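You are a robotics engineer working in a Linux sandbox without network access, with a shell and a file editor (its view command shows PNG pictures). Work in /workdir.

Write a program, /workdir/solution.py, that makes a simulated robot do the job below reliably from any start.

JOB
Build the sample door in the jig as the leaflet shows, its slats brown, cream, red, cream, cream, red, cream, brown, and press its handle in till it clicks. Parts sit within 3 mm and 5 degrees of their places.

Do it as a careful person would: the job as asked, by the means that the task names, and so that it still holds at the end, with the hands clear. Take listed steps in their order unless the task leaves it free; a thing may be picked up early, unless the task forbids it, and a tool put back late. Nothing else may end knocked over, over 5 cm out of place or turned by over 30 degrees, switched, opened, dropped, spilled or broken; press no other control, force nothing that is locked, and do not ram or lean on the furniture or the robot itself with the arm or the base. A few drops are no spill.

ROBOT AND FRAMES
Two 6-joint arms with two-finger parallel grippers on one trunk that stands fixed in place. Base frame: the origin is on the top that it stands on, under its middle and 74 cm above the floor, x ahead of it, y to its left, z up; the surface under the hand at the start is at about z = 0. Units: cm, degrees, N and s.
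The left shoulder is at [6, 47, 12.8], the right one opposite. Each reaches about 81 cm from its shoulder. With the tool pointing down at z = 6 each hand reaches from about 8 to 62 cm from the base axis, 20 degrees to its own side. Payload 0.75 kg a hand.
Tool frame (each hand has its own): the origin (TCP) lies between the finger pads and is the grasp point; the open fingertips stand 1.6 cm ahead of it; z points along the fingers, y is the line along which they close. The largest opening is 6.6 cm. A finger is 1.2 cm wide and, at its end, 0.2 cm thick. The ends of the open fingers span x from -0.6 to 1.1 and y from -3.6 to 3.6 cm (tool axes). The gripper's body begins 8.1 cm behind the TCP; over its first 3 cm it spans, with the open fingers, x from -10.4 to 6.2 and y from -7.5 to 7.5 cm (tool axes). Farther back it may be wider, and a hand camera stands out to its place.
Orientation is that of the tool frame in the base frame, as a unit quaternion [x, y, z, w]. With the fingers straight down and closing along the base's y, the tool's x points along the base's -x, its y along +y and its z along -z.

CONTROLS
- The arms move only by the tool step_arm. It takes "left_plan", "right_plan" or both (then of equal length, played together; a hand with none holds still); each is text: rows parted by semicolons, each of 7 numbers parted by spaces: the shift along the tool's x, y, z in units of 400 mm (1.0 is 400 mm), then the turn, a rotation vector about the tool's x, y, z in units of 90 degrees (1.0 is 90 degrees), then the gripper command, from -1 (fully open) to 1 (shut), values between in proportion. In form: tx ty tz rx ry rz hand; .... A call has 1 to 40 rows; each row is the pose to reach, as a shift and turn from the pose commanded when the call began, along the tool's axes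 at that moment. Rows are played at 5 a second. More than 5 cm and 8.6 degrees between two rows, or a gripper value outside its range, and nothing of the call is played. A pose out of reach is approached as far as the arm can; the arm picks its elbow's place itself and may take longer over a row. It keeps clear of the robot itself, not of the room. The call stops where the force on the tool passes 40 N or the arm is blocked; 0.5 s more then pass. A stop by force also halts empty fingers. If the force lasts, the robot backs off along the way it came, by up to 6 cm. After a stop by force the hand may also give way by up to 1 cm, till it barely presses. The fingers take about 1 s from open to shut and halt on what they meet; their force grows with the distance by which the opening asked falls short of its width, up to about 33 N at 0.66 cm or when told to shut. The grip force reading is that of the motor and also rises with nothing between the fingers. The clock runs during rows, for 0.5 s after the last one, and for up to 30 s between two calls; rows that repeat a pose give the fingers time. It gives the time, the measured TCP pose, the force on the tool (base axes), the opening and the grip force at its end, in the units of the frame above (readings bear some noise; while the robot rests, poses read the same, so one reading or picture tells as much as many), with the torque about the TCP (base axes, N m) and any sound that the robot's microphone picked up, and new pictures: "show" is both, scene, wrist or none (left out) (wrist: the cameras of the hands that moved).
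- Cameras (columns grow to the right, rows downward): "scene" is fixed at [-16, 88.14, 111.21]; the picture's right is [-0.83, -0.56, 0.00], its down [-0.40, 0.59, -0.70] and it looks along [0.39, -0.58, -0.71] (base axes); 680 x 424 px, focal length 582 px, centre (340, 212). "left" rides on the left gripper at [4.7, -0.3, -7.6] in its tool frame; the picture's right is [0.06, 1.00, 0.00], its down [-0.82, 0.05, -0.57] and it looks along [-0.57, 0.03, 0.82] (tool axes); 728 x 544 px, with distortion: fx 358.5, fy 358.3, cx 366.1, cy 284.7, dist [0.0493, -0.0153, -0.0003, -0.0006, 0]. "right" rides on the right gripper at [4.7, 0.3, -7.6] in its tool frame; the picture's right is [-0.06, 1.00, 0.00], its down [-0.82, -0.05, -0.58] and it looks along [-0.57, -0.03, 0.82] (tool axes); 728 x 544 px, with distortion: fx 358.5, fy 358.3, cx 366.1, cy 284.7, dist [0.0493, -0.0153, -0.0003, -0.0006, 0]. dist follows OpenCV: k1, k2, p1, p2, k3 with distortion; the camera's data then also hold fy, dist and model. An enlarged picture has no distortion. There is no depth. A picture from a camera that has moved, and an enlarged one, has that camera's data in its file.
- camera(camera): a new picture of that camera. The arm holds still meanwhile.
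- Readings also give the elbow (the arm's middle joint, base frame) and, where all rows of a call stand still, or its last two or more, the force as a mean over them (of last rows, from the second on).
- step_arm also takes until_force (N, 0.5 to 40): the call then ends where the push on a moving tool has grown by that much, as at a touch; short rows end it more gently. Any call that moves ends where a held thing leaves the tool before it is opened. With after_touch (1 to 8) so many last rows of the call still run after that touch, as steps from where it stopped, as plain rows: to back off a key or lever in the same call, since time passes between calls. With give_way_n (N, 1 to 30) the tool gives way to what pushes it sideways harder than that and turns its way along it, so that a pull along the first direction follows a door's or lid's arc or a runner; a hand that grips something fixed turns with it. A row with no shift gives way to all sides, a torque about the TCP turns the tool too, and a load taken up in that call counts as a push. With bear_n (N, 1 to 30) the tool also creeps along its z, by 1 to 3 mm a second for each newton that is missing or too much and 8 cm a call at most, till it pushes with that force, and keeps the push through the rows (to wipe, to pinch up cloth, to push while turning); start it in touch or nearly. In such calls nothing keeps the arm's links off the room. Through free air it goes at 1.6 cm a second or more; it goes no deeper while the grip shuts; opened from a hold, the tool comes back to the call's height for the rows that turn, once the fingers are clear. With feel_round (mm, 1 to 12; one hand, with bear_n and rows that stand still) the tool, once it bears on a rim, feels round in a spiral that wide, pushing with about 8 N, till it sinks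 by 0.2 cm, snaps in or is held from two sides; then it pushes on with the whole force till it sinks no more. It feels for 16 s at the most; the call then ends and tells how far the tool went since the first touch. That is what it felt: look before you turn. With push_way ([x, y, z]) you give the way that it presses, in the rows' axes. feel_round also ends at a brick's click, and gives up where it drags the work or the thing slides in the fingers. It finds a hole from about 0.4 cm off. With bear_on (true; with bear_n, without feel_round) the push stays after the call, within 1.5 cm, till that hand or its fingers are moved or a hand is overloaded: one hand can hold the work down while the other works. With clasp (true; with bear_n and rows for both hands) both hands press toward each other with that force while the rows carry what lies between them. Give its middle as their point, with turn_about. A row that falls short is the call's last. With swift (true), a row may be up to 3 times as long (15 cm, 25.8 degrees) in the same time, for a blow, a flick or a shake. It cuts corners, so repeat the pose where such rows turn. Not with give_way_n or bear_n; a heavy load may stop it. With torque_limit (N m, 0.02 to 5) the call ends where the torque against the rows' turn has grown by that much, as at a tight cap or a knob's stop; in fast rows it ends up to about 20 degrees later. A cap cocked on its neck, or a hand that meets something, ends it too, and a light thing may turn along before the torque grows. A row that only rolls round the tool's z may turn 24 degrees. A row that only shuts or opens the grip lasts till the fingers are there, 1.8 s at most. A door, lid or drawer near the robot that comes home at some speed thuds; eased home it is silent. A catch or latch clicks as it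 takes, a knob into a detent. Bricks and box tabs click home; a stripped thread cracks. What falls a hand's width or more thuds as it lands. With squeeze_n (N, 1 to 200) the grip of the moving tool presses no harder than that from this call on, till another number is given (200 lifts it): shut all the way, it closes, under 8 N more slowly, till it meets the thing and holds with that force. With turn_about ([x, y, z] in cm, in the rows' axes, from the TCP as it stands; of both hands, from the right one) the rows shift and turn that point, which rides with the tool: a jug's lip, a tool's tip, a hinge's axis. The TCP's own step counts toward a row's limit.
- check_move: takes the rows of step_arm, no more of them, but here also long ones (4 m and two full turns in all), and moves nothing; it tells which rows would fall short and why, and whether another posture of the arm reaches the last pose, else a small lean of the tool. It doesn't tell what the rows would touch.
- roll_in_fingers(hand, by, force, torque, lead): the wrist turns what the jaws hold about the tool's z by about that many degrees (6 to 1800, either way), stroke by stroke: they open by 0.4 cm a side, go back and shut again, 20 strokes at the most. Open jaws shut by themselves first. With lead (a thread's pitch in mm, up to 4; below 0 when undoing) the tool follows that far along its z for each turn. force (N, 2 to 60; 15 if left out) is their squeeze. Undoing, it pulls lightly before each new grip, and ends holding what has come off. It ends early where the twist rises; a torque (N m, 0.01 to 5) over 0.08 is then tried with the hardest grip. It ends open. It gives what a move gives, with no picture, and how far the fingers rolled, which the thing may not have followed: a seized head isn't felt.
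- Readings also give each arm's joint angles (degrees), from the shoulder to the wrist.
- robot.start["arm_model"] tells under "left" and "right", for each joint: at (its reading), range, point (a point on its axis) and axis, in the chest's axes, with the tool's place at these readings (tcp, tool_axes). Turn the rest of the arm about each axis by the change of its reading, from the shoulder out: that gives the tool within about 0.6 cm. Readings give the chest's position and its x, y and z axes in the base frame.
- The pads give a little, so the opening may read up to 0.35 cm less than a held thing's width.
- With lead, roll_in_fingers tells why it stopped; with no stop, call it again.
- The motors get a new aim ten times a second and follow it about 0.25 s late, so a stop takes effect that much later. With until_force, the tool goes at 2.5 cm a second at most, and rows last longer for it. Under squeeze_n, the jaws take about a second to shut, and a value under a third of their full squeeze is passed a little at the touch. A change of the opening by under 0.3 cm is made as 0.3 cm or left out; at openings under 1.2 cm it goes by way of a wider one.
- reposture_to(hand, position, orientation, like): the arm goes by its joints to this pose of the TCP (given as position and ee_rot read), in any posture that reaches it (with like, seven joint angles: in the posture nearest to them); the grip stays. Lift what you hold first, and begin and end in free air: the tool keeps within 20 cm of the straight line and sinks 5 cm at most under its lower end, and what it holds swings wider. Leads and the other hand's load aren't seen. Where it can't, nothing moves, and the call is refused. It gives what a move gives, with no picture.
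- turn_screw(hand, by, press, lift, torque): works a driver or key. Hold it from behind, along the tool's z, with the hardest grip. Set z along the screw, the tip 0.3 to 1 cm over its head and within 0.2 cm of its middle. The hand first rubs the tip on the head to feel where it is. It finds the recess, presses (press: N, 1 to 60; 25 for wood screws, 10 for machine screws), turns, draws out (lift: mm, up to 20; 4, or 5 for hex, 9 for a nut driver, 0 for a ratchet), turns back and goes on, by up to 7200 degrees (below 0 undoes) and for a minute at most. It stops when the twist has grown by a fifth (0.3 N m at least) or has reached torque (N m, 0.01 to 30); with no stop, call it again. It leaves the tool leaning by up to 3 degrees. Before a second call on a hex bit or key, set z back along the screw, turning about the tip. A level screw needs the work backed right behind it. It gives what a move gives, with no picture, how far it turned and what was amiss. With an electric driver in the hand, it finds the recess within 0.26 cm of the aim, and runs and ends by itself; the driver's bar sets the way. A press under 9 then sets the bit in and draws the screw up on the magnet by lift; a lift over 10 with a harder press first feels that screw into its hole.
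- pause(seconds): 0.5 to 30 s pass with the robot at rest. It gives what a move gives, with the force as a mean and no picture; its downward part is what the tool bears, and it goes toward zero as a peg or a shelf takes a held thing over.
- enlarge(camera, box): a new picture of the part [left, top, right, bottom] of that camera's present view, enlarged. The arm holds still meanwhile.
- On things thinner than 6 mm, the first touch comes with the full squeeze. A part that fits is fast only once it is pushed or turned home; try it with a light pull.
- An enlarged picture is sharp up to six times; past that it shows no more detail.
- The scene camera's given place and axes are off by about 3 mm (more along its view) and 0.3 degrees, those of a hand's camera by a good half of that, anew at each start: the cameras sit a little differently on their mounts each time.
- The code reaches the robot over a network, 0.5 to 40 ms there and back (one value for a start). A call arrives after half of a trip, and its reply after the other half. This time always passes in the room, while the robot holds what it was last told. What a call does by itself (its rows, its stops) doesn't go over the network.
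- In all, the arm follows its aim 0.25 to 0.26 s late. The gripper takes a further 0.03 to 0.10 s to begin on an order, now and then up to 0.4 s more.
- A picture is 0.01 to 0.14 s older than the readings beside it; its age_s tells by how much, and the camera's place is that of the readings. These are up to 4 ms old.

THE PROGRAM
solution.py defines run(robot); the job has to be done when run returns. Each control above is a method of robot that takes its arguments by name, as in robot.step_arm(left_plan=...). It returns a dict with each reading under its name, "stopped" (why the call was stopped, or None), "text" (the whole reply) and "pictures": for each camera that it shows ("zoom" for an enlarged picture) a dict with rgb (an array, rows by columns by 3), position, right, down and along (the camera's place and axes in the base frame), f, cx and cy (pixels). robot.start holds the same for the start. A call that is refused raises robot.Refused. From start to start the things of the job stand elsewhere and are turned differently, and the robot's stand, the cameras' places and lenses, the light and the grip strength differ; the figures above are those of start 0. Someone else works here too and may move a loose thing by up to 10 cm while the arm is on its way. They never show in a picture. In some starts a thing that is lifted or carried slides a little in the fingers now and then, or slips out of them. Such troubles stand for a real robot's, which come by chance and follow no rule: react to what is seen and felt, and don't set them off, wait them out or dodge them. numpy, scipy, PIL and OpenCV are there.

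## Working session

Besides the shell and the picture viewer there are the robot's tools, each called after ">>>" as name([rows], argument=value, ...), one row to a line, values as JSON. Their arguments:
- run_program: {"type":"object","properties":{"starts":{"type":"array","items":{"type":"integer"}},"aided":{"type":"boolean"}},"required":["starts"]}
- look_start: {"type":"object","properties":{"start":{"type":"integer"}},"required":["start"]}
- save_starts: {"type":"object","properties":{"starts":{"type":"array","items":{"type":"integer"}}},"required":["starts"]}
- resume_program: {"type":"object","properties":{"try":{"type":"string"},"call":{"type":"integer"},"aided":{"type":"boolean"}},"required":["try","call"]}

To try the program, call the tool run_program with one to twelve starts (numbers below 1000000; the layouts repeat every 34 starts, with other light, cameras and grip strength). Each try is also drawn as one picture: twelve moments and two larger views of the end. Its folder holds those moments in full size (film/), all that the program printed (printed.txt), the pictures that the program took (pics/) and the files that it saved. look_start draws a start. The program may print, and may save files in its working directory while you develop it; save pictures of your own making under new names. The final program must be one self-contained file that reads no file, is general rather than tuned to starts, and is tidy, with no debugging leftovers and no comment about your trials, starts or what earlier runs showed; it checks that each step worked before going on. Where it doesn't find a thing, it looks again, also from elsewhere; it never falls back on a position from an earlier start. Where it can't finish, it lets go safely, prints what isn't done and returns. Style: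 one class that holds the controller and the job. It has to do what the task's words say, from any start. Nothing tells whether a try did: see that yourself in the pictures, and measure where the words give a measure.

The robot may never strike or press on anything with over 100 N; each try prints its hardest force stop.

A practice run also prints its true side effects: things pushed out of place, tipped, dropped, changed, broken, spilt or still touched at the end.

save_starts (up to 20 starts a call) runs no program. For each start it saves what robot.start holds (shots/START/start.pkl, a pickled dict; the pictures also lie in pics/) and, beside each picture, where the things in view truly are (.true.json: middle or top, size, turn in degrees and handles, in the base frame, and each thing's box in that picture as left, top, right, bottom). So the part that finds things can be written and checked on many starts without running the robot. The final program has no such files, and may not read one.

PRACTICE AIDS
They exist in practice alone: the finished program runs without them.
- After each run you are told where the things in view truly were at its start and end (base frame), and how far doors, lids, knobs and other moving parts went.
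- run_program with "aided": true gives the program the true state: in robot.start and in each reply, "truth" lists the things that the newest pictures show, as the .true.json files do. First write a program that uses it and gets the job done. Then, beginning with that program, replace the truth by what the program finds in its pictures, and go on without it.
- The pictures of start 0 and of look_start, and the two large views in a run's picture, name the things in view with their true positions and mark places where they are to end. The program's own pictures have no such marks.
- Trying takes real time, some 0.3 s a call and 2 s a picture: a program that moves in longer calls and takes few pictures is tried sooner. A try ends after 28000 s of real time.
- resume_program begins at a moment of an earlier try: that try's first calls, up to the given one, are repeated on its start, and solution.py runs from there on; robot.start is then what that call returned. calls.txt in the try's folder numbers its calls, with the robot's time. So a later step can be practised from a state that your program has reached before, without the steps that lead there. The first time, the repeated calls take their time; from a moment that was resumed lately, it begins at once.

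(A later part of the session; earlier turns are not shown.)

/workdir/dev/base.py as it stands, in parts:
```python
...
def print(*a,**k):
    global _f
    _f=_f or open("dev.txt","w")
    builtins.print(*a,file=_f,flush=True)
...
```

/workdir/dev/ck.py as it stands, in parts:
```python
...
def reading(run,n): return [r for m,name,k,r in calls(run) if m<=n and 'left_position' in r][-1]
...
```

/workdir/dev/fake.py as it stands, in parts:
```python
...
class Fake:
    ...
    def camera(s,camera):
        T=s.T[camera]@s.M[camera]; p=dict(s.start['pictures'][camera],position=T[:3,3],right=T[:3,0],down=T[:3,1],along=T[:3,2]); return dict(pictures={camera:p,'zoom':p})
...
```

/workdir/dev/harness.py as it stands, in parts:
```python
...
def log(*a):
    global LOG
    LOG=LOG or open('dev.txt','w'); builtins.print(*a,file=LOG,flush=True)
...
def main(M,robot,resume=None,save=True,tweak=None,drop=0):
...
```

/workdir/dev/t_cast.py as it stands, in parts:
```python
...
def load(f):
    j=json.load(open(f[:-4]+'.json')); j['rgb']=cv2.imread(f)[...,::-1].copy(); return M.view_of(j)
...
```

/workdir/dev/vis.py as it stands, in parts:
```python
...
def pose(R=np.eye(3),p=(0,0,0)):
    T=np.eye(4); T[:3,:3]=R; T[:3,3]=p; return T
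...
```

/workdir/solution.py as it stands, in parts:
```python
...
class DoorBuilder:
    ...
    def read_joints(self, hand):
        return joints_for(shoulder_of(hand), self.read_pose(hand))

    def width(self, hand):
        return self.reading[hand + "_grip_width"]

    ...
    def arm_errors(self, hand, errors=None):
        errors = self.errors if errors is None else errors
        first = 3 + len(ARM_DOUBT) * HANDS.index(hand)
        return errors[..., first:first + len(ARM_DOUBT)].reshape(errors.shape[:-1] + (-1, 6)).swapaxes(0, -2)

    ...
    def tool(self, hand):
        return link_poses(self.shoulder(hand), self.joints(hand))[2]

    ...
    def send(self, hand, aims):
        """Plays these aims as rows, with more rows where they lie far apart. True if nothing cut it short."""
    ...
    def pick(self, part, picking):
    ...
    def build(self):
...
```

View /tmp/s1.png

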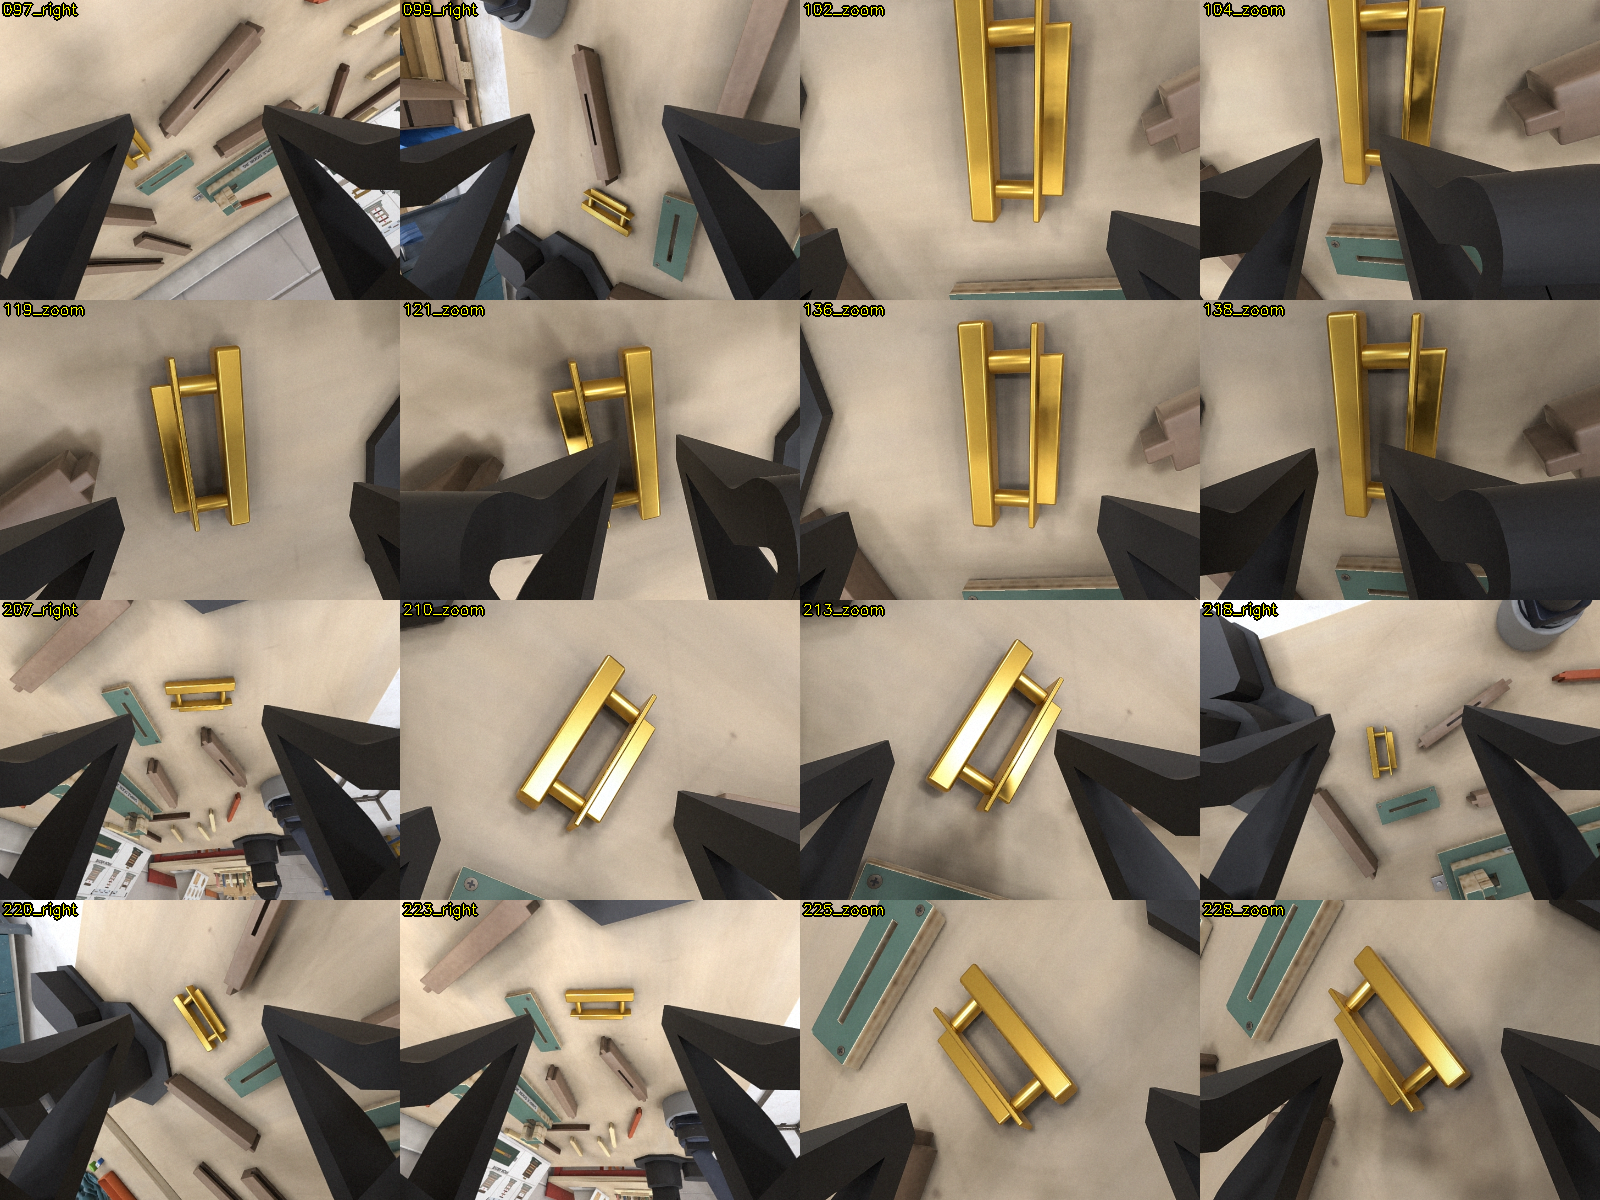

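```bash
cd /workdir && cat > dev/sol_173.py <<'EOF'
import sys,glob; sys.path.insert(0,'/workdir/dev')
from harness import *
M=build.load()
def run(robot):
    D=M.DoorBuilder; sl,send,pick=D.sight_loose,D.send,D.pick; S={'on':False,'stops':0}
    def sight_loose(s,hand,part,leeway):
        before=part.pose.copy(); r=sl(s,hand,part,leeway)
        log('  LOOSE',part.kind,'before',before[:3,3],before[2,:3],'after',part.pose[:3,3],part.pose[2,:3],r); return r
    def snd(s,hand,aims):
        r=send(s,hand,aims)
        if S['on']: log('  SEND',s.robot.n,'tool',s.tool(hand)[:3,3],'z',s.tool(hand)[:3,2],'read',s.reading[hand+'_position'],'aim',aims[-1][:3,3],'F',s.reading[hand+'_force'],'w',s.width(hand),'J',s.read_joints(hand).round(),s.reading['stopped'])
        if not r: S['stops']+=1
        return r
    def pk(s,part,picking):
        if S['stops']>=2 or s.robot.n>215 or s.built: raise RuntimeError('enough')
        S['on']=True; log('PICK',picking.hand,'tool',picking.tool[:3,3],'width',picking.grasp.width,'open',picking.opening,'rise',picking.rise[2,3],'errors',s.arm_errors(picking.hand).round(2).tolist())
        try: return pick(s,part,picking)
        finally: S['on']=False
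    D.sight_loose,D.send,D.pick=sight_loose,snd,pk
    main(M,robot,save=True)
EOF
cp dev/sol_173.py solution.py; sed -n 1,120p src/e_grasp.py
```

```text
    # ------------------------------------------------------------ choosing grasps

    def seat_route(self, part, place):
        """Poses that the part passes on its way down to where it is let go, from where it hovers."""
        rise = {"stile": 7.5, "handle": 3.0}.get(part.kind, DOOR_TOP + 2 + part.shape.half[2] - place[2, 3])
        rest = 0 if part.kind in ("stile", "handle") else 1.2
        return shift(0, 0, np.linspace(rise, rest, 2 + int((rise - rest) / 0.7))) @ place

    def retreat(self, part, tools):
        """Two poses by which the hand leaves a seated part; going square to the door keeps a bar level."""
        if part.kind in ("stile", "handle"):
            return [tools @ shift(0, 0, -3), tools @ shift(0, 0, -8)]
        normal = self.jig.pose[:3, 1]
        free = shift(*np.multiply.outer(normal, -3.5 * np.sign(tools[..., :3, 2] @ normal))) @ tools
        return [free, shift(0, 0, 1.8) @ free @ shift(0, 0, -4.5)]

    def seatings(self, hand, part, place, grasps):
        """The ways in which this hand can seat the part with these grasps, best first."""
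        poses, margins = np.array([grasp.pose for grasp in grasps]), np.array([grasp.margin for grasp in grasps])
        found = []
        for flip in part.shape.flips:
            route = self.seat_route(part, place @ flip)
            tools = route[:, None] @ poses
            joints = self.solve(hand, tools)
            room = slack(joints).min(0)
            local = (inverse(self.jig.pose) @ tools[0])[:, :3]
            fits = ((room > 3 + 3 * margins) & (abs(np.diff(joints, axis=0)).max((0, 2)) < 7 - margins)
                    & (local[:, 2, 2] < 0.35 - 0.1 * margins))
            if part.kind not in ("stile", "handle"):
                fits &= abs(local[:, 2, 1]) > 0.9
            for k in np.nonzero(fits)[0]:
                grasp = grasps[k]
                off = abs((route[-1] @ grasp.pose)[2, 3] - 11) / 2.5 if part.kind == "stile" else abs(grasp.spot) / 1.5
                found.append(Record(cost=off + abs(grasp.lean) / 40 + 20 / room[k], hand=hand, grasp=grasp,
                                    place=place @ flip, route=route, joints=joints[:, k]))
        return sorted(found, key=lambda seating: seating.cost)

    def rows_clear(self, part, seating):
        """Checks a seating against the room; the lowest bars are let go before the hand comes too near the bench."""
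        hand, grasp, margin = seating.hand, seating.grasp, 0.3 * seating.grasp.margin
        meter = self.gap_meter(hand, self.room([part]), grasp.width)
        clear = meter(seating.joints) > 0.1 + margin / 2
        if clear[0]:
            leaving = self.solve(hand, np.array(self.retreat(part, seating.route @ grasp.pose)))
            clear &= self.gap_meter(hand, self.room([part] + self.built), grasp.width)(seating.joints) > 0.6 + margin
        count = np.argmin(np.r_[clear, False])
        while count and (meter(leaving[:, count - 1]).min() < 0.35 + margin
                         or slack(leaving[:, count - 1]).min() < 5 * margin - 1):
            count -= 1
        if count == 0:
            return False
        height = seating.route[count - 1, 2, 3]
        fall = height - seating.route[-1, 2, 3]
        seating.route, seating.joints = seating.route[:count], seating.joints[:count]
        seating.cost += fall / 1.5
        balanced = abs(grasp.spot) < (0.7 if part.kind == "rail" else 1.6)
        return fall < 0.1 or (part.kind not in ("stile", "handle") and height < 13 and balanced)

    def good_seatings(self, hand, part, place, grasps, count=12):
        options = (seating for seating in self.seatings(hand, part, place, grasps) if self.rows_clear(part, seating))
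        return sorted(itertools.islice(options, count), key=lambda seating: seating.cost) if grasps else []

    def pickings(self, hand, part, twists=TWISTS[0], pairs=None):
        """The grasps with which this hand can take the part from the bench, best first.

        With a twist, the hand leans across the part or stands askew to it, and the closing fingers turn the part.
        """
        roll = np.degrees(np.arctan2(-part.pose[2, 1], part.pose[2, 2]))
        upper = round(roll / 90) % 4
        options = [(grasp, *twist) for grasp in grasps_for(part.kind) if grasp.side == upper for twist in twists]
        if not options:
            return []
        (grasps, rolls, skews), pairs = map(np.array, zip(*options)), pairs or self.room([part])[1:]
        axes = grasps[0].middle @ shift([grasp.spot for grasp in grasps], 0, 0)
        twisted = axes @ turn("x", roll) @ turn("z", skews) @ turn("x", rolls - 90 * upper) @ inverse(axes)
        rises = shift(0, 0, 0.5 * (grasps[0].width + 1.1) * abs(np.sin(np.radians(rolls))))
        tools = rises @ part.pose @ twisted @ np.array([grasp.pose for grasp in grasps])
        back = np.array([0, 1.5, 4, 9])[:, None]
        joints = self.solve(hand, np.concatenate([tools @ shift(0, 0, -back), [shift(0, 0, 7) @ tools]]))
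        room, found, body = slack(joints).min(0), [], part.shape.spheres
        own = [(part.pose, HANDLE_FOOT)] if part.kind == "handle" else []
        meter, packed = cache(lambda opening: self.gap_meter(hand, pairs + own, opening)), solids(pairs)
        for k in np.nonzero(above_bench(tools) & (room > 3) & (abs(np.diff(joints[:4], axis=0)).max((0, 2)) < 30))[0]:
            grasp = grasps[k]
            if skews[k]:
                sweep = between(part.pose, part.pose @ twisted[k], (0.5, 1))
                if gap_to(packed, carry(sweep, body[:, :3]), body[:, 3]).min() < 0:
                    continue
            openings = [OPEN] if skews[k] else grasp.width + np.array([1.1] if rolls[k] else [1.1, grasp.spare])
            gap, opening = max(((min(meter(opening)(joints[:, k]).min(), 0.8), opening) for opening in openings),
                               key=lambda option: option[0] + 0.2 * option[1])
            if gap > 0.1:
                cost = (abs(grasp.lean) / 25 + (abs(rolls[k]) + abs(skews[k])) / 8 + 15 / room[k] + 0.5 / gap
                        + length((joints[3, k] - PARKED[hand]) * JOINT_WEIGHT) / 150
                        + sum(5 / (1 + (length(step_of(inverse(failed) @ tools[k]) / (1, 1, 1, 8, 8, 8)) / 3) ** 2)
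                              for failed in self.failed_grasps))
                found.append(Record(cost=cost, hand=hand, grasp=grasp, opening=opening, joints=joints[:, k],
                                    tool=tools[k], twisted=twisted[k], rise=rises[k]))
        return sorted(found, key=lambda picking: picking.cost)

    def hands_fit(self, first, second):
        """Whether two grasps leave room for each other as the second closes in and the first draws back."""
        spheres = np.vstack([ARM_SPHERES[2], finger_spheres(second.width + second.spare)])
        packed = solids([(first.pose, np.concatenate([HAND_BOXES, finger_boxes(first.width + 0.6 * first.spare)]))])
        poses = np.concatenate([second.pose @ shift(0, 0, -np.array([0, 2, 4.])),
                                first.pose @ shift(0, 0, np.array([2, 4.])) @ inverse(first.pose) @ second.pose])
        return gap_to(packed, carry(poses, spheres[:, :3]), spheres[:, 3]).min()

    def meeting(self, giver, part, first, second, onward):
        """Where in the air the part can pass between two grasps: the joints of both arms, the taker's drawn back."""
        taker, count = OTHER[giver], 6000
        poses = shift(*self.random.uniform((12, -28, 10), (42, 28, 32), (count, 3)).T)
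        poses[:, :3, :3] = Rotation.random(count, random_state=self.random).as_matrix()
        back = shift(0, 0, -np.array([0, 3.5, 7]))[:, None]
        give, take = self.solve(giver, poses @ first.pose @ back), self.solve(taker, poses @ second.pose @ back)
        room = np.minimum(slack(give).min(0), slack(take).min(0))
        smooth = np.maximum(abs(give[0] - give[2]), abs(take[0] - take[2])).max(1) < 35
        cost = (length((give[0] - self.joints(giver)) * JOINT_WEIGHT) + length((take[0] - onward) * JOINT_WEIGHT)
                + 300 / np.maximum(room, 1) + 2 * poses[:, 2, 3])
```

>>> run_program(starts=[173], aided=true)

```text
start 173: the program ran to its end; ended at 147 s after 89 calls; force stops 0; side effects: none; picture: runs/069_start173/film.png
truly, at the start (base frame, cm): grooved oak stile middle [47.3, -41.6, 1.0], turned -87.0 degrees; grooved oak stile middle [43.5, -51.4, 1.0], turned -79.0 degrees; plain oak rail middle [24.8, -9.4, 1.5], turned -95.0 degrees; walnut slat middle [42.7, 21.9, 0.8], turned -85.0 degrees; maple slat middle [24.2, 26.0, 0.8], turned -90.0 degrees; cherry slat middle [54.6, -16.4, 0.8], turned -124.0 degrees; maple slat middle [33.6, 24.9, 0.8], turned -96.0 degrees; plain oak rail middle [22.8, -37.9, 1.5], turned 18.0 degrees; maple slat middle [49.1, 16.1, 0.8], turned -81.0 degrees; cherry slat middle [12.3, 8.7, 0.8], turned -106.0 degrees; maple slat middle [19.4, 16.3, 0.8], turned -97.0 degrees; walnut slat middle [32.8, 8.5, 0.8], turned -5.0 degrees; slotted oak rail middle [11.0, -14.7, 1.5], turned -73.0 degrees; leaflet middle [62.6, 25.5, 13.3], turned -90.0 degrees
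truly, at the end (base frame, cm): grooved oak stile middle [47.3, -41.6, 1.0], turned -87.0 degrees; grooved oak stile middle [36.0, -0.9, 12.8], turned 90.0 degrees; plain oak rail middle [24.8, -9.4, 1.5], turned -95.0 degrees; walnut slat middle [42.7, 21.9, 0.8], turned -85.0 degrees; maple slat middle [24.2, 26.0, 0.8], turned -90.0 degrees; cherry slat middle [54.6, -16.4, 0.8], turned -124.0 degrees; maple slat middle [33.6, 24.9, 0.8], turned -96.0 degrees; plain oak rail middle [22.8, -37.9, 1.5], turned 18.0 degrees; maple slat middle [49.1, 16.1, 0.8], turned -81.0 degrees; maple slat middle [19.4, 16.3, 0.8], turned -97.0 degrees; walnut slat middle [32.8, 8.5, 0.8], turned -5.0 degrees; brass carrying handle middle [12.6, -27.3, 0.7], turned -7.0 degrees; leaflet middle [62.6, 25.5, 13.3], turned -90.0 degrees
```

```bash
cd /workdir && cp dev/solution_067.py solution.py; f=$(ls -d runs/*_start173 | tail -1); echo $f; cut -c1-260 $f/dev.txt | head -150
```

```text
runs/069_start173
  fit 1 call 6 131:0.95 | [ 0.76  0.05  0.15  0.15 -1.23 -0.06] 0.1s
  fit 2 call 8 167:0.99 | [-0.1   0.45  0.17 -0.16  0.03  0.3 ] 0.1s
  fit 3 call 10 128:0.88 | [-0.03  0.01 -0.02 -0.11  0.12 -0.04] 0.1s
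  fit 4 call 12 124:0.96 | [-0.05  0.08  0.17 -0.02  0.02  0.16] 0.1s
  fit 5 call 14 131:0.90 | [ 0.12 -0.15 -0.05 -0.04  0.32  0.22] 0.1s
  fit 6 call 16 109:0.96 | [ 0.07  0.02  0.02  0.1  -0.1  -0.05] 0.1s
  fit 7 call 18 161:0.96 | [-0.05  0.14 -0.72  3.02  1.68 -4.16] 0.1s
  fit 8 call 20 145:0.86 | [-0.03  0.02  0.09  0.2  -0.12 -0.03] 0.1s
  fit 9 call 22 149:0.95 | [ 0.12  0.04  0.03  0.49 -0.43  0.23] 0.1s
  fit 10 call 24 111:0.87 | [-0.2  -0.09  0.08  0.03  0.04 -0.19] 0.0s
step_aside ['right'] call 24 t 40.0 real 31
  fit 11 call 27 102:0.87 | [ 0.08 -0.04  0.14 -0.47 -0.04 -0.13] 0.1s
  fit 12 call 29 37:0.95 | [-0.23 -0.03  0.34  0.44 -0.36  0.58] [-0.5   0.25  0.    0.    2.24 -0.08] 0.0s
  fit 13 call 31 0:0.00 | [0. 0. 0. 0. 0. 0.] 0.0s
  fit 14 call 33 0:0.00 | [0. 0. 0. 0. 0. 0.] 0.0s
  fit 15 call 35 0:0.00 | [0. 0. 0. 0. 0. 0.] 0.0s
  fit 16 call 37 4:1.00 | [-0.07 -0.01  0.14 -0.21 -0.13 -0.05] 0.0s
  fit 17 call 39 0:0.00 | [0. 0. 0. 0. 0. 0.] 0.0s
  fit 18 call 41 0:0.00 | [0. 0. 0. 0. 0. 0.] 0.0s
  fit 19 call 43 61:0.95 | [-0.06  0.01  0.03  0.08 -0.07 -0.02] 0.0s
  fit 20 call 45 0:0.00 | [0. 0. 0. 0. 0. 0.] 0.0s
  fit 21 call 47 59:0.95 | [-0.05  0.04  0.01 -0.01  0.23 -0.05] 0.0s
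  fit 22 call 49 0:0.00 | [0. 0. 0. 0. 0. 0.] 0.0s
  fit 23 call 51 43:0.98 | [ 0.03  0.02  0.11  0.18  0.01 -0.03] 0.0s
  fit 24 call 53 109:0.94 | [ 0.07 -0.02 -0.08 -0.08  0.05 -0.03] 0.0s
SURVEY 92.2 [ 36.   -10.51] offset [ 0.04 -0.5 ] worst 0.8 minrank 1.11  ['leaflet', 'stand']
STEP 0 None call 53 t 92.2
inspect ['stile'] call 53 t 92.2 real 72
STEP 0 None call 56 t 99.8
inspect ['stile'] call 56 t 99.8 real 78
STEP 0 None call 59 t 107.7
pick ['stile'] call 59 t 107.7 real 83
PICK right tool [ 45.28 -51.77   2.13] width 3.2 open 5.5 rise 0.0 errors [[0.01, -0.04, 0.11, 0.08, -0.01, -0.01], [0.16, 0.1, -0.01, -0.02, 0.02, -0.01], [-0.68, 0.1, 0.15, -0.05, 0.76, 0.36], [0.0, 0.01, -0.0, -0.04, -0.06, -0.1], [-0.01, 0.03, -0.01, 0.02,
  SEND 60 tool [ 41.46 -52.38  10.46] z [ 0.42  0.07 -0.91] read [41.92, -51.99, 10.66] aim [ 42.16 -52.14  11.33] F [2.3, -0.1, 0.6] w 6.6 J [-13.  -8. 127.  16.  38. -35.] None
  fit 25 call 61 24:0.96 | [ 0.04  0.13 -0.05 -0.07 -0.04 -0.02] [ 0.25 -0.02 -0.    0.   -0.   -0.15] 0.0s
  LOOSE stile before [ 43.   -52.18   0.95] [0. 1. 0.] after [ 43.22 -52.22   0.8 ] [0. 1. 0.] True
  SEND 62 tool [ 44.29 -52.02   4.17] z [ 0.41  0.08 -0.91] read [44.77, -51.63, 4.36] aim [ 45.6  -51.64   5.01] F [-2.4, 0.2, 0.3] w 5.49 J [-11.   5. 127.  21.  26. -40.] None
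  SEND 63 tool [ 44.54 -51.97   4.27] z [ 0.42  0.08 -0.91] read [45.02, -51.57, 4.46] aim [ 45.68 -51.6    5.05] F [-1.8, -0.4, 0.2] w 5.49 J [-11.   5. 126.  21.  26. -39.] None
  settle r 0.08 n=1 0.08 0.07
  fit 26 call 64 22:1.00 | [-0.05 -0.04  0.06  0.01  0.03 -0.  ] [-0.04  0.01  0.   -0.   -0.01 -0.06] 0.0s
  LOOSE stile before [ 43.22 -52.22   0.8 ] [0. 1. 0.] after [ 43.14 -52.18   0.87] [0. 1. 0.] True
  SEND 65 tool [ 45.48 -51.82   2.2 ] z [ 0.42  0.07 -0.91] read [45.96, -51.42, 2.39] aim [ 46.78 -51.37   2.89] F [-2.4, 0.4, 0.1] w 5.49 J [-10.   9. 126.  22.  22. -40.] None
  SEND 66 tool [ 45.66 -51.79   2.18] z [ 0.42  0.07 -0.9 ] read [46.14, -51.38, 2.37] aim [ 46.26 -51.24   2.37] F [0.0, 0.0, 0.9] w 5.49 J [-10.   9. 126.  23.  22. -40.] None
  SEND 67 tool [ 45.43 -51.75   1.98] z [ 0.42  0.08 -0.91] read [45.91, -51.35, 2.17] aim [ 45.94 -51.34   2.21] F [-0.1, -0.6, 0.5] w 5.49 J [-11.   9. 126.  24.  22. -42.] None
  settle r 0.08 n=2 0.08 0.25
  SEND 68 tool [ 45.34 -51.74   1.92] z [ 0.41  0.08 -0.91] read [45.82, -51.35, 2.11] aim [ 45.94 -51.34   2.21] F [0.5, 0.5, 4.4] w 3.12 J [-11.   9. 126.  24.  22. -41.] None
  SEND 69 tool [ 45.34 -51.74   1.92] z [ 0.41  0.08 -0.91] read [45.82, -51.35, 2.11] aim [ 45.94 -51.34   2.21] F [-0.4, 0.0, 4.0] w 3.12 J [-11.   9. 126.  24.  22. -41.] None
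  grip r 0.0 -> 3.12 F 28.4 n=2
  SEND 70 tool [ 45.45 -51.76   8.78] z [ 0.41  0.07 -0.91] read [45.91, -51.3, 8.99] aim [ 46.49 -51.38  10.58] F [-0.1, -0.5, -3.6] w 3.12 J [-10.   1. 121.  15.  35. -31.] None
STEP 0 right call 70 t 122.0
  fit 27 call 71 20:1.00 | [ 0.01 -0.18  0.05 -0.17  0.07  0.05] [0. 0. 0. 0. 0. 0.] 0.0s
watch ['stile'] call 71 t 122.0 real 94
  fit 28 call 76 34:0.97 117:0.95 | [-0.09 -0.02  0.19 -0.14 -2.65  0.22] [ 0.05 -0.06  0.01 -0.02  0.06  0.21] [ 0.18 -0.14  0.06 -0.12 -0.36 -0.09] 0.1s
  settle r 0.09 n=2 0.09 0.23
  fit 29 call 81 42:1.00 130:0.92 | [-0.04  0.    0.04  0.52  0.11 -0.31] [ 0.06 -0.11 -0.03 -0.06 -0.02  0.15] [ 0.17 -0.12  0.12 -0.1  -0.32 -0.06] 0.1s
  fit 30 call 84 27:1.00 108:0.91 | [-0.05 -0.    0.02  0.06 -0.05  0.02] [ 0.02 -0.    0.05  0.13 -0.01  0.09] [ 0.14 -0.17  0.11 -0.27 -0.25 -0.09] 0.1s
  trace thread 0 [ 0.75 -0.07 -2.5  -2.45 -0.04 -2.57] [-0.16 -1.24 -0.44]
  grip r 4.8 -> 4.83 F 0.0 n=1
STEP 1 None call 88 t 147.4
confirm [] call 88 t 147.4 real 120
  fit 31 call 89 14:1.00 55:0.89 | [ 0.05 -0.13  0.    0.03 -0.05 -0.2 ] [-0.08 -0.08  0.26  0.08  0.14 -0.08] 0.0s
  heights [0. 0.]
STEP 1 None call 89 t 147.4
pick ['stile'] call 89 t 147.4 real 120
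Traceback (most recent call last):
  File "/workdir/dev/harness.py", line 141, in main
    d.build()
    ~~~~~~~^^
  File "door.py", line 2327, in build
    effort[step] += 1 if self.attempt(self.advance) else 3
                         ~~~~~~~~~~~~^^^^^^^^^^^^^^
  File "door.py", line 2303, in attempt
    action(*arguments)
    ~~~~~~^^^^^^^^^^^^
  File "/workdir/dev/harness.py", line 71, in advance
    adv(s)
    ~~~^^^
  File "door.py", line 2258, in advance
    return self.make_room() or self.take(*STEPS[step], place)
                               ~~~~~~~~~^^^^^^^^^^^^^^^^^^^^^
  File "door.py", line 1818, in take
    return self.pick(part, picking)
           ~~~~~~~~~^^^^^^^^^^^^^^^
  File "/workdir/dev/harness.py", line 59, in g
    n=w.n; r=f(s,*a,**k)
             ~^^^^^^^^^^
  File "solution.py", line 15, in pk
    if S['stops']>=2 or s.robot.n>215 or s.built: raise RuntimeError('enough')
                                                  ^^^^^^^^^^^^^^^^^^^^^^^^^^^^
RuntimeError: enough

end 147.4 120
```

```bash
cd /workdir && cat dev/t_replay.py; cat runs/068_start173/pics/213_zoom.json; cat > solution.py <<'EOF'
def run(robot):
    print(robot.start["text"])
    r = robot.camera(camera="right")
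    r = robot.camera(camera="left")
    r = robot.camera(camera="scene")
EOF
```

```text
from harness import *
import fake,glob
M=fake.M; globals().update({k:v for k,v in M.__dict__.items() if k[0]!='_'})
ims=[]
for run in sys.argv[1:]:
    st=int(run.split('start')[-1]); d=DoorBuilder(fake.Fake(st%34)); n,m=restore(d,f'../runs/{run}/ck_survey.pkl'); V=pickle.load(open(f'../runs/{run}/V.pkl','rb')); d.loose=[]; d.fixtures.pop('stand',0)
    d.jig.shape=SHAPES['jig']; T=true_parts(M,st); t=time.time()
    for i,v in enumerate(V[m:]):
        v.tone=cv2.GaussianBlur(16*np.sqrt(v.rgb.astype(np.float32)),(0,0),.7); v.pose=d.camera_pose(v.hand,v.read); d.notice(v)
        if not d.missing() and 'stand' in d.fixtures and 'first' not in d.__dict__: d.first=i+1; print('  complete at',i+1,compare(M,d,T))
    print(run,len(V)-m,compare(M,d,T),'%.1fs/view'%((time.time()-t)/(len(V)-m)))
    print('   ',[(p.kind[:5],p.stuff[:2],round(float(p.score),2),round(float(p.share),2),round(float(p.rank),2)) for p in d.loose if p.kind!='slat' or p.rank<1.2])
{"position": [17.18, -32.02, 11.93], "right": [-0.349, 0.8839, 0.3114], "down": [0.9298, 0.3681, -0.0025], "along": [-0.1168, 0.2887, -0.9503], "f": 455.6, "cx": 323.4, "cy": 353.1, "age_s": 0.023}
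```

>>> resume_program(try="068_start173", call=182)

```text
start 173: the program ran to its end; ended at 348 s after 3 calls; force stops 1, the hardest at 49 N; side effects: none; picture: runs/070_start173/film.png
truly, at the start (base frame, cm): grooved oak stile middle [47.3, -41.6, 1.0], turned -87.0 degrees; grooved oak stile middle [43.5, -51.4, 1.0], turned -79.0 degrees; plain oak rail middle [24.8, -9.4, 1.5], turned -95.0 degrees; walnut slat middle [42.7, 21.9, 0.8], turned -85.0 degrees; maple slat middle [24.2, 26.0, 0.8], turned -90.0 degrees; cherry slat middle [54.6, -16.4, 0.8], turned -124.0 degrees; maple slat middle [33.6, 24.9, 0.8], turned -96.0 degrees; plain oak rail middle [22.8, -37.9, 1.5], turned 18.0 degrees; maple slat middle [49.1, 16.1, 0.8], turned -81.0 degrees; cherry slat middle [12.3, 8.7, 0.8], turned -106.0 degrees; maple slat middle [19.4, 16.3, 0.8], turned -97.0 degrees; walnut slat middle [32.8, 8.5, 0.8], turned -5.0 degrees; slotted oak rail middle [11.0, -14.7, 1.5], turned -73.0 degrees; leaflet middle [62.6, 25.5, 13.3], turned -90.0 degrees
truly, at the end (base frame, cm): grooved oak stile middle [47.3, -41.6, 1.0], turned -87.0 degrees; grooved oak stile middle [43.5, -51.4, 1.0], turned -79.0 degrees; plain oak rail middle [24.8, -9.4, 1.5], turned -95.0 degrees; walnut slat middle [42.7, 21.9, 0.8], turned -85.0 degrees; maple slat middle [24.2, 26.0, 0.8], turned -90.0 degrees; cherry slat middle [54.6, -16.4, 0.8], turned -124.0 degrees; maple slat middle [33.6, 24.9, 0.8], turned -96.0 degrees; plain oak rail middle [22.8, -37.9, 1.5], turned 18.0 degrees; maple slat middle [49.1, 16.1, 0.8], turned -81.0 degrees; cherry slat middle [12.3, 8.7, 0.8], turned -106.0 degrees; maple slat middle [19.4, 16.3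, 0.8], turned -97.0 degrees; walnut slat middle [32.8, 8.5, 0.8], turned -5.0 degrees; slotted oak rail middle [11.0, -14.7, 1.5], turned -73.0 degrees; brass carrying handle middle [12.4, -28.3, 0.7], turned -10.0 degrees
time_s: 348.4
left_position: [18.06, 21.14, 26.69]
left_ee_rot: [0.366, 0.913, 0.062, -0.169]
left_force: [0.6, 0.9, -0.3]
left_torque: [-0.03, -0.07, 0.0]
left_grip_width: 6.6
left_grip_force: 0.1
left_joint angles: [60.5, -1.3, 0.0, 86.7, 7.0, 114.2, 18.5]
left_elbow: [8.59, 42.4, 42.88]
right_position: [15.0, -29.59, 2.36]
right_ee_rot: [-0.235, 0.914, 0.102, -0.314]
right_force: [0.1, 0.9, 4.5]
right_torque: [-0.12, -0.13, 0.02]
right_grip_width: 6.51
right_grip_force: 0.1
right_joint angles: [37.9, 6.2, 0.0, 137.0, 26.0, 69.8, -7.4]
right_elbow: [13.21, -41.4, 42.01]
right joints allow a turn about the tool's z of: [180.0, -160.0]
chest position: [0.01, -0.02, 12.81]
chest axes: [[1.0, 0.0, 0.0], [0.0, 1.0, -0.0001], [0.0, 0.0001, 1.0]]
stops so far: 1, the hardest at 49 N
stopped in row 4 (right hand): the force on the tool passed its limit at 49 N (the readings are from after the stop); the commanded pose is now the measured one
```

```bash
cd /workdir && cp dev/solution_067.py solution.py; ls $(ls -d runs/*_start173 | tail -1)/pics
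```

```text
216_right.json
216_right.png
217_left.json
217_left.png
218_scene.json
218_scene.png
```

>>> save_starts(starts=[173])

```text
shots/173: start.pkl, pics/000_scene.true.json, pics/000_right.true.json, pics/000_left.true.json
```

```bash
cd /workdir && cat dev/fake.py; cat dev/t_cast.py | head -50; sed -n 1,168p src/b_vision.py; cat runs/068_start173/pics/099_right.json
```

```text
# smoke test without the simulator
import pickle,sys,os,numpy as np
sys.path.insert(0,'/workdir'); sys.path.insert(0,'/workdir/dev')
import build; M=build.load()
from scipy.spatial.transform import Rotation
class Fake:
    class Refused(Exception): pass
    def __init__(s,n):
        s.start=pickle.load(open(f'/workdir/shots/{n}/start.pkl','rb')); s.r=dict(s.start); s.T={}; s.M={}
        for h in M.HANDS:
            s.T[h]=M.frame(s.r[h+'_position'],Rotation.from_quat(s.r[h+'_ee_rot']).as_matrix().T); s.M[h]=M.inverse(s.T[h])@M.view_of(s.start['pictures'][h]).pose
    def step_arm(s,**k):
        s.r=dict(s.r)
        for h in M.HANDS:
            if h+'_plan' in k:
                rows=np.array([[float(x) for x in r.split()] for r in k[h+'_plan'].split(';')]); T=s.T[h]=s.T[h]@M.pose_of(rows[-1,:6]*([40]*3+[90]*3))
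                s.r[h+'_position']=T[:3,3]; s.r[h+'_ee_rot']=Rotation.from_matrix(T[:3,:3]).as_quat(); s.r['time_s']+=.5+.2*len(rows); s.r[h+'_grip_width']=3.3*(1-rows[-1,6])
        return s.r
    def camera(s,camera):
        T=s.T[camera]@s.M[camera]; p=dict(s.start['pictures'][camera],position=T[:3,3],right=T[:3,0],down=T[:3,1],along=T[:3,2]); return dict(pictures={camera:p,'zoom':p})
    def reposture_to(s,**k): return dict(s.r,stopped=None)
    def enlarge(s,camera,box): return s.camera(camera)
if __name__=='__main__':
    os.makedirs('/tmp/start3',exist_ok=True); os.chdir('/tmp/start3')
    import solution; solution.run(Fake(3))
import sys,glob,json,cv2,numpy as np
sys.path.insert(0,'/workdir/dev'); import build; M=build.load()
np.set_printoptions(suppress=True,precision=3,linewidth=200)
def load(f):
    j=json.load(open(f[:-4]+'.json')); j['rgb']=cv2.imread(f)[...,::-1].copy(); return M.view_of(j)
def coarse(v):
    r,g,b=np.moveaxis(2*np.log(v.tone+8),-1,0); t=np.dstack([g,r-g,g-b])[2::4,2::4]
    grid=np.stack(np.meshgrid(*[np.arange(2,n,4) for n in v.size]),-1)
    return t,M.on_level(v,grid,0),v.tone[2::4,2::4]
if __name__=='__main__':
    for n in (44,52,54,59,62):
        v=load(f'/workdir/runs/061_start158/pics/{n:03d}_right.png'); t,P,tone=coarse(v)
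        b=M.on_bench(P)&(tone[...,1]>120); w=b&(t[...,1]>.02)&(t[...,2]>.03)
        print(n,'bench median',np.median(t[b],0),'share taken as wood %.2f'%(w.sum()/b.sum()),'their median',np.median(t[w],0))
    rows=[]; seen=set()
    for run in sorted(glob.glob('/workdir/runs/*_start*')):
        st=int(run.split('start')[-1].split('_')[0])
        if st in seen: continue
        for h in M.HANDS:
            try: v=load(f'{run}/pics/000_{h}.png')
            except Exception: continue
            if v.pose[2,2]>-.7: continue
            seen.add(st); t,P,tone=coarse(v)
            b=(abs(P[...,:2]-(28,0))<(22,45)).all(-1)&(tone[...,1]>130)&(tone[...,0]<252)
            rows.append((st,h=='right',*np.median(t[b],0),b.mean()))
    R=np.array(rows); print(len(R)); print('red-green',np.percentile(R[:,3],[0,1,5,25,50,75,95,100])); print('green-blue',np.percentile(R[:,4],[0,1,5,25,50,75,95,100]))
    print(R[np.argsort(R[:,3])[:14]]); print(R[np.argsort(R[:,4])[:6]])


# ---------------------------------------------------------------- fitting shapes to pictures

def view_of(picture):
    tone = cv2.GaussianBlur(16 * np.sqrt(picture["rgb"].astype(np.float32)), (0, 0), 0.7)
    lens = picture.get("dist")
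    return Record(tone=tone, size=np.array(tone.shape[1::-1]), screens=[],
                  pose=frame(picture["position"], [picture[axis] for axis in ("right", "down", "along")]),
                  focal=np.array([picture["f"], picture.get("fy", picture["f"])]),
                  centre=np.array([picture["cx"], picture["cy"]]) - 0.5, lens=np.zeros(4) if lens is None else lens[:4])


def project(view, points, pose=None):
    """The pixels of points; those behind the camera land far outside the picture."""
    local = carry(inverse(view.pose if pose is None else pose), points)
    x, y = np.moveaxis(local[..., :2] / np.maximum(local[..., 2:], 0.5), -1, 0)
    k1, k2, p1, p2 = view.lens
    r = np.minimum(x * x + y * y, 2.5)
    scale = 1 + k1 * r + k2 * r * r
    bent = np.stack([x * scale + 2 * p1 * x * y + p2 * (r + 2 * x * x),
                     y * scale + 2 * p2 * x * y + p1 * (r + 2 * y * y)], -1)
    return np.where(local[..., 2:] > 0.5, bent * view.focal + view.centre, -1e4)


def in_picture(view, pixels, border=3):
    return ((pixels > border) & (pixels < view.size - border)).all(-1)


def sample(image, pixels):
    places = pixels.reshape(len(pixels), -1, 2).astype(np.float32)
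    values = cv2.remap(image, places, None, cv2.INTER_LINEAR, borderMode=cv2.BORDER_REPLICATE)
    return values.reshape(*pixels.shape[:-1], -1)


def screens_of(view, bodies):
    return solids([(view.pose @ T, boxes) for T, boxes in view.screens] + [(b.pose, b.shape.boxes) for b in bodies])


def freedom(movers, about, spread):
    """Lets views and bodies move together in the frame about, by six standard deviations or a matrix root."""
    root = np.diag(spread)[:, np.nonzero(spread)[0]] if np.ndim(spread) == 1 else spread
    return Record(movers=movers, about=about.copy(), root=np.array(root, float))


def visible_sites(view, bodies, others, freedoms):
    """The edge pieces that a view should show, and how each freedom moves them across themselves, in pixels."""
    packed, rows = screens_of(view, bodies + others), []
    for number, body in enumerate(bodies):
        sites, R = body.shape.sites, body.pose[:3, :3]
        middle, half = carry(body.pose, sites.middle), sites.half @ R.T
        ends = np.stack([middle - half, middle + half])
        pixels = project(view, ends)
        seen = in_picture(view, pixels).all(0) & (length(pixels[1] - pixels[0]) > 1.5)
        for end in ends:
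            seen[seen] = ~hidden(packed, (end + 0.06 * sites.out @ R.T)[seen], view.pose[:3, 3])
        middle, along = middle[seen], (pixels[1] - pixels[0])[seen] / 2
        pixel, normal = project(view, middle), unit(along[:, ::-1] * (-1, 1))
        pull = np.stack([((project(view, middle + 1e-3 * e) - pixel) * normal).sum(-1) * 1e3 for e in np.eye(3)], -1)
        slopes = []
        for free in freedoms:
            sign = any(m is body for m in free.movers) - any(m is view for m in free.movers)
            twist = np.radians(np.cross(middle - free.about[:3, 3], pull))
            slopes.append(sign * np.hstack([pull @ free.about[:3, :3], twist @ free.about[:3, :3]]) @ free.root)
        rows.append((pixel, along, normal, np.hstack(slopes), length(pull), sites.edge[seen] + 1000 * number))
    return Record(**dict(zip(("pixel", "along", "normal", "slope", "scale", "edge"), map(np.concatenate, zip(*rows)))))


def edge_strength(view, sites, offsets):
    """The colour step across each site at these offsets, with only its peaks kept apart, in units of the noise."""
    line = sites.pixel[:, None] + np.linspace(-1, 1, 7)[:, None] * sites.along[:, None]
    across = offsets[:, None] * sites.normal[:, None]
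    sides = [sample(view.tone, line[:, None] + (across + side * sites.normal[:, None])[:, :, None]).mean(2)
             for side in (-0.75, 0.75)]
    strength = length(sides[1] - sides[0]) / view.noise
    peak = np.zeros(strength.shape, bool)
    peak[:, 1:-1] = (strength[:, 1:-1] >= strength[:, 2:]) & (strength[:, 1:-1] > strength[:, :-2])
    return strength, peak & in_picture(view, sites.pixel[:, None] + across, 1)


def edge_candidates(view, sites):
    """For each edge of the shapes, the straight lines in the picture that it may be."""
    reach = int(np.clip(3 * length(sites.slope).max(), 5, 70))
    strength, peak = edge_strength(view, sites, np.arange(-reach, reach + 1.0))
    evidence = np.where(peak, np.clip(np.log(strength / 2.5 + 1e-6), -0.5, 1.6), -0.5)
    evidence = np.maximum(evidence, maximum_filter(evidence, (1, 3)) * 0.8 - 0.1)
    evidence = np.pad(evidence, ((0, 0), (reach + 2, reach + 2)), constant_values=-0.5)
    lines = []
    for edge in np.unique(sites.edge):
        index = np.nonzero(sites.edge == edge)[0]
        slope, run = sites.slope[index[[0, -1]]], length(sites.pixel[index] - sites.pixel[index[0]])
        spread, swing = length(slope.mean(0)) + 1, length(slope[1] - slope[0]) / 2 + 0.3
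        limits = np.minimum([3 * spread, 3 * swing], reach).astype(int)
        offset, tilt = np.meshgrid(*[np.arange(-limit, limit + 1) for limit in limits])
        place = offset[..., None] + tilt[..., None] * (2 * run / max(run[-1], 1e-6) - 1)
        score = evidence[index, np.rint(place).astype(int) + 2 * reach + 2].sum(-1) * 2.2 / len(index) ** 0.5
        rank = score - 0.5 * (offset / spread) ** 2 - 0.5 * (tilt / swing) ** 2
        good = (rank == maximum_filter(rank, (5, 3))) & (score > 0.7)
        best = np.argsort(-rank[good])[:7]
        if len(best):
            lines.append(Record(slope=slope, ends=np.stack([offset - tilt, offset + tilt], -1)[good][best],
                                score=score[good][best], noise=0.9 + 0.03 * spread + 0.015 * sites.scale[index].mean()))
    return lines


def best_match(lines, start, width=150):
    """Beam search for the choice of lines that one motion explains best."""
    mean, spread, score = -start[None], np.eye(len(start))[None], np.zeros(1)
    for line in sorted(lines, key=lambda line: -line.score.max()):
        cross = spread @ line.slope.T
        weight = inverse(line.slope @ cross + line.noise ** 2 * np.eye(2))
        miss = line.ends - (mean @ line.slope.T)[:, None]
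        gain = (line.score - 0.5 * (miss @ weight * miss).sum(-1)
                + 0.5 * np.log(np.linalg.det(weight) * line.noise ** 4)[:, None])
        sure = (np.linalg.det(weight) * line.noise ** 4 > 0.1) & (gain.max(1) > 0)
        options = score[:, None] + np.c_[np.where(sure, -1e3, 0), np.where(gain > -4, gain, -1e3)]
        keep = np.argsort(-options.ravel())[:width]
        parent, choice = np.divmod(keep[options.ravel()[keep] > options.max() - 40], options.shape[1])
        blend = (cross @ weight)[parent] * (choice > 0)[:, None, None]
        mean = mean[parent] + (blend @ miss[parent, choice - 1][..., None])[..., 0]
        spread, score = spread[parent] - blend @ np.swapaxes(cross[parent], 1, 2), options[parent, choice]
    return start + mean[0]


def fit_edges(views, bodies, others, freedoms):
    """Moves views and bodies, as their freedoms allow, till the bodies' edges lie on those in the pictures.

    The other bodies only hide edges. Each body gets the number of its pieces of edge that were in view and the
    share of them that was found; each freedom gets its step and the covariance that is left of that step.
    """
    starts = {id(mover): (mover, mover.pose.copy()) for free in freedoms for mover in free.movers}
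    cuts = np.cumsum([0] + [free.root.shape[1] for free in freedoms])
    state = np.zeros(cuts[-1])
    offsets = np.arange(-4, 4.1, 0.5)
    for view in views:
        view.noise = max(1.0, np.median(length(view.tone[::5, 2::5] - view.tone[::5, :-2:5])) * 0.5)
    for tolerance in (None, None, 1.5, 1.0, 0.7, 0.7):
        sights = [(view, visible_sites(view, bodies, others, freedoms)) for view in views]
        sights = [(view, sites) for view, sites in sights if len(sites.edge)]
        if tolerance is None:
            state = best_match([line for sight in sights for line in edge_candidates(*sight)], state)
        else:
            normal, pull, tally = np.eye(len(state)), -state, np.zeros((2, len(bodies)))
            for view, sites in sights:
                strength, peak = edge_strength(view, sites, offsets)
                noise = tolerance * (0.8 + 0.01 * sites.scale)
                near = peak * np.minimum(strength, 8) / (1 + (offsets / noise[:, None]) ** 2)
                pick = np.clip(near.argmax(1), 1, len(offsets) - 2)
                low, top, high = (strength[np.arange(len(pick)), pick + k] for k in (-1, 0, 1))
                miss = offsets[pick] + np.clip(0.25 * (low - high) / np.minimum(low - 2 * top + high, -1e-6), -0.5, 0.5)
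                real = np.clip(top / 3 - 0.6, 0, 1) * peak.any(1)
                weight = real / (noise ** 2 + miss ** 2)
                normal += sites.slope.T @ (sites.slope * weight[:, None])
                pull += sites.slope.T @ (weight * miss)
                found = (real > 0.3) & (abs(miss) < 2 * noise)
                tally += [np.bincount(sites.edge // 1000, w, len(bodies)) for w in (None, found)]
            state = state + np.linalg.solve(normal, pull)
        for mover, pose in starts.values():
            mover.pose = pose
        for free, a, b in zip(freedoms, cuts, cuts[1:]):
            free.step = free.root @ state[a:b]
            for mover in free.movers:
                mover.pose = free.about @ pose_of(free.step) @ inverse(free.about) @ mover.pose
    for free, a, b in zip(freedoms, cuts, cuts[1:]):
        free.left = free.root @ inverse(normal)[a:b, a:b] @ free.root.T
    for body, shown, found in zip(bodies, *tally):
        body.shown, body.found = shown, found / max(shown, 1)

{"position": [25.09, -11.21, 21.56], "right": [0.8186, 0.0484, -0.5723], "down": [0.2127, -0.9512, 0.2238], "along": [-0.5335, -0.305, -0.7889], "f": 358.5, "cx": 366.1, "cy": 284.7, "fy": 358.3, "dist": [0.0493, -0.0153, -0.0003, -0.0006, 0], "model": "radial", "age_s": 0.028}
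```

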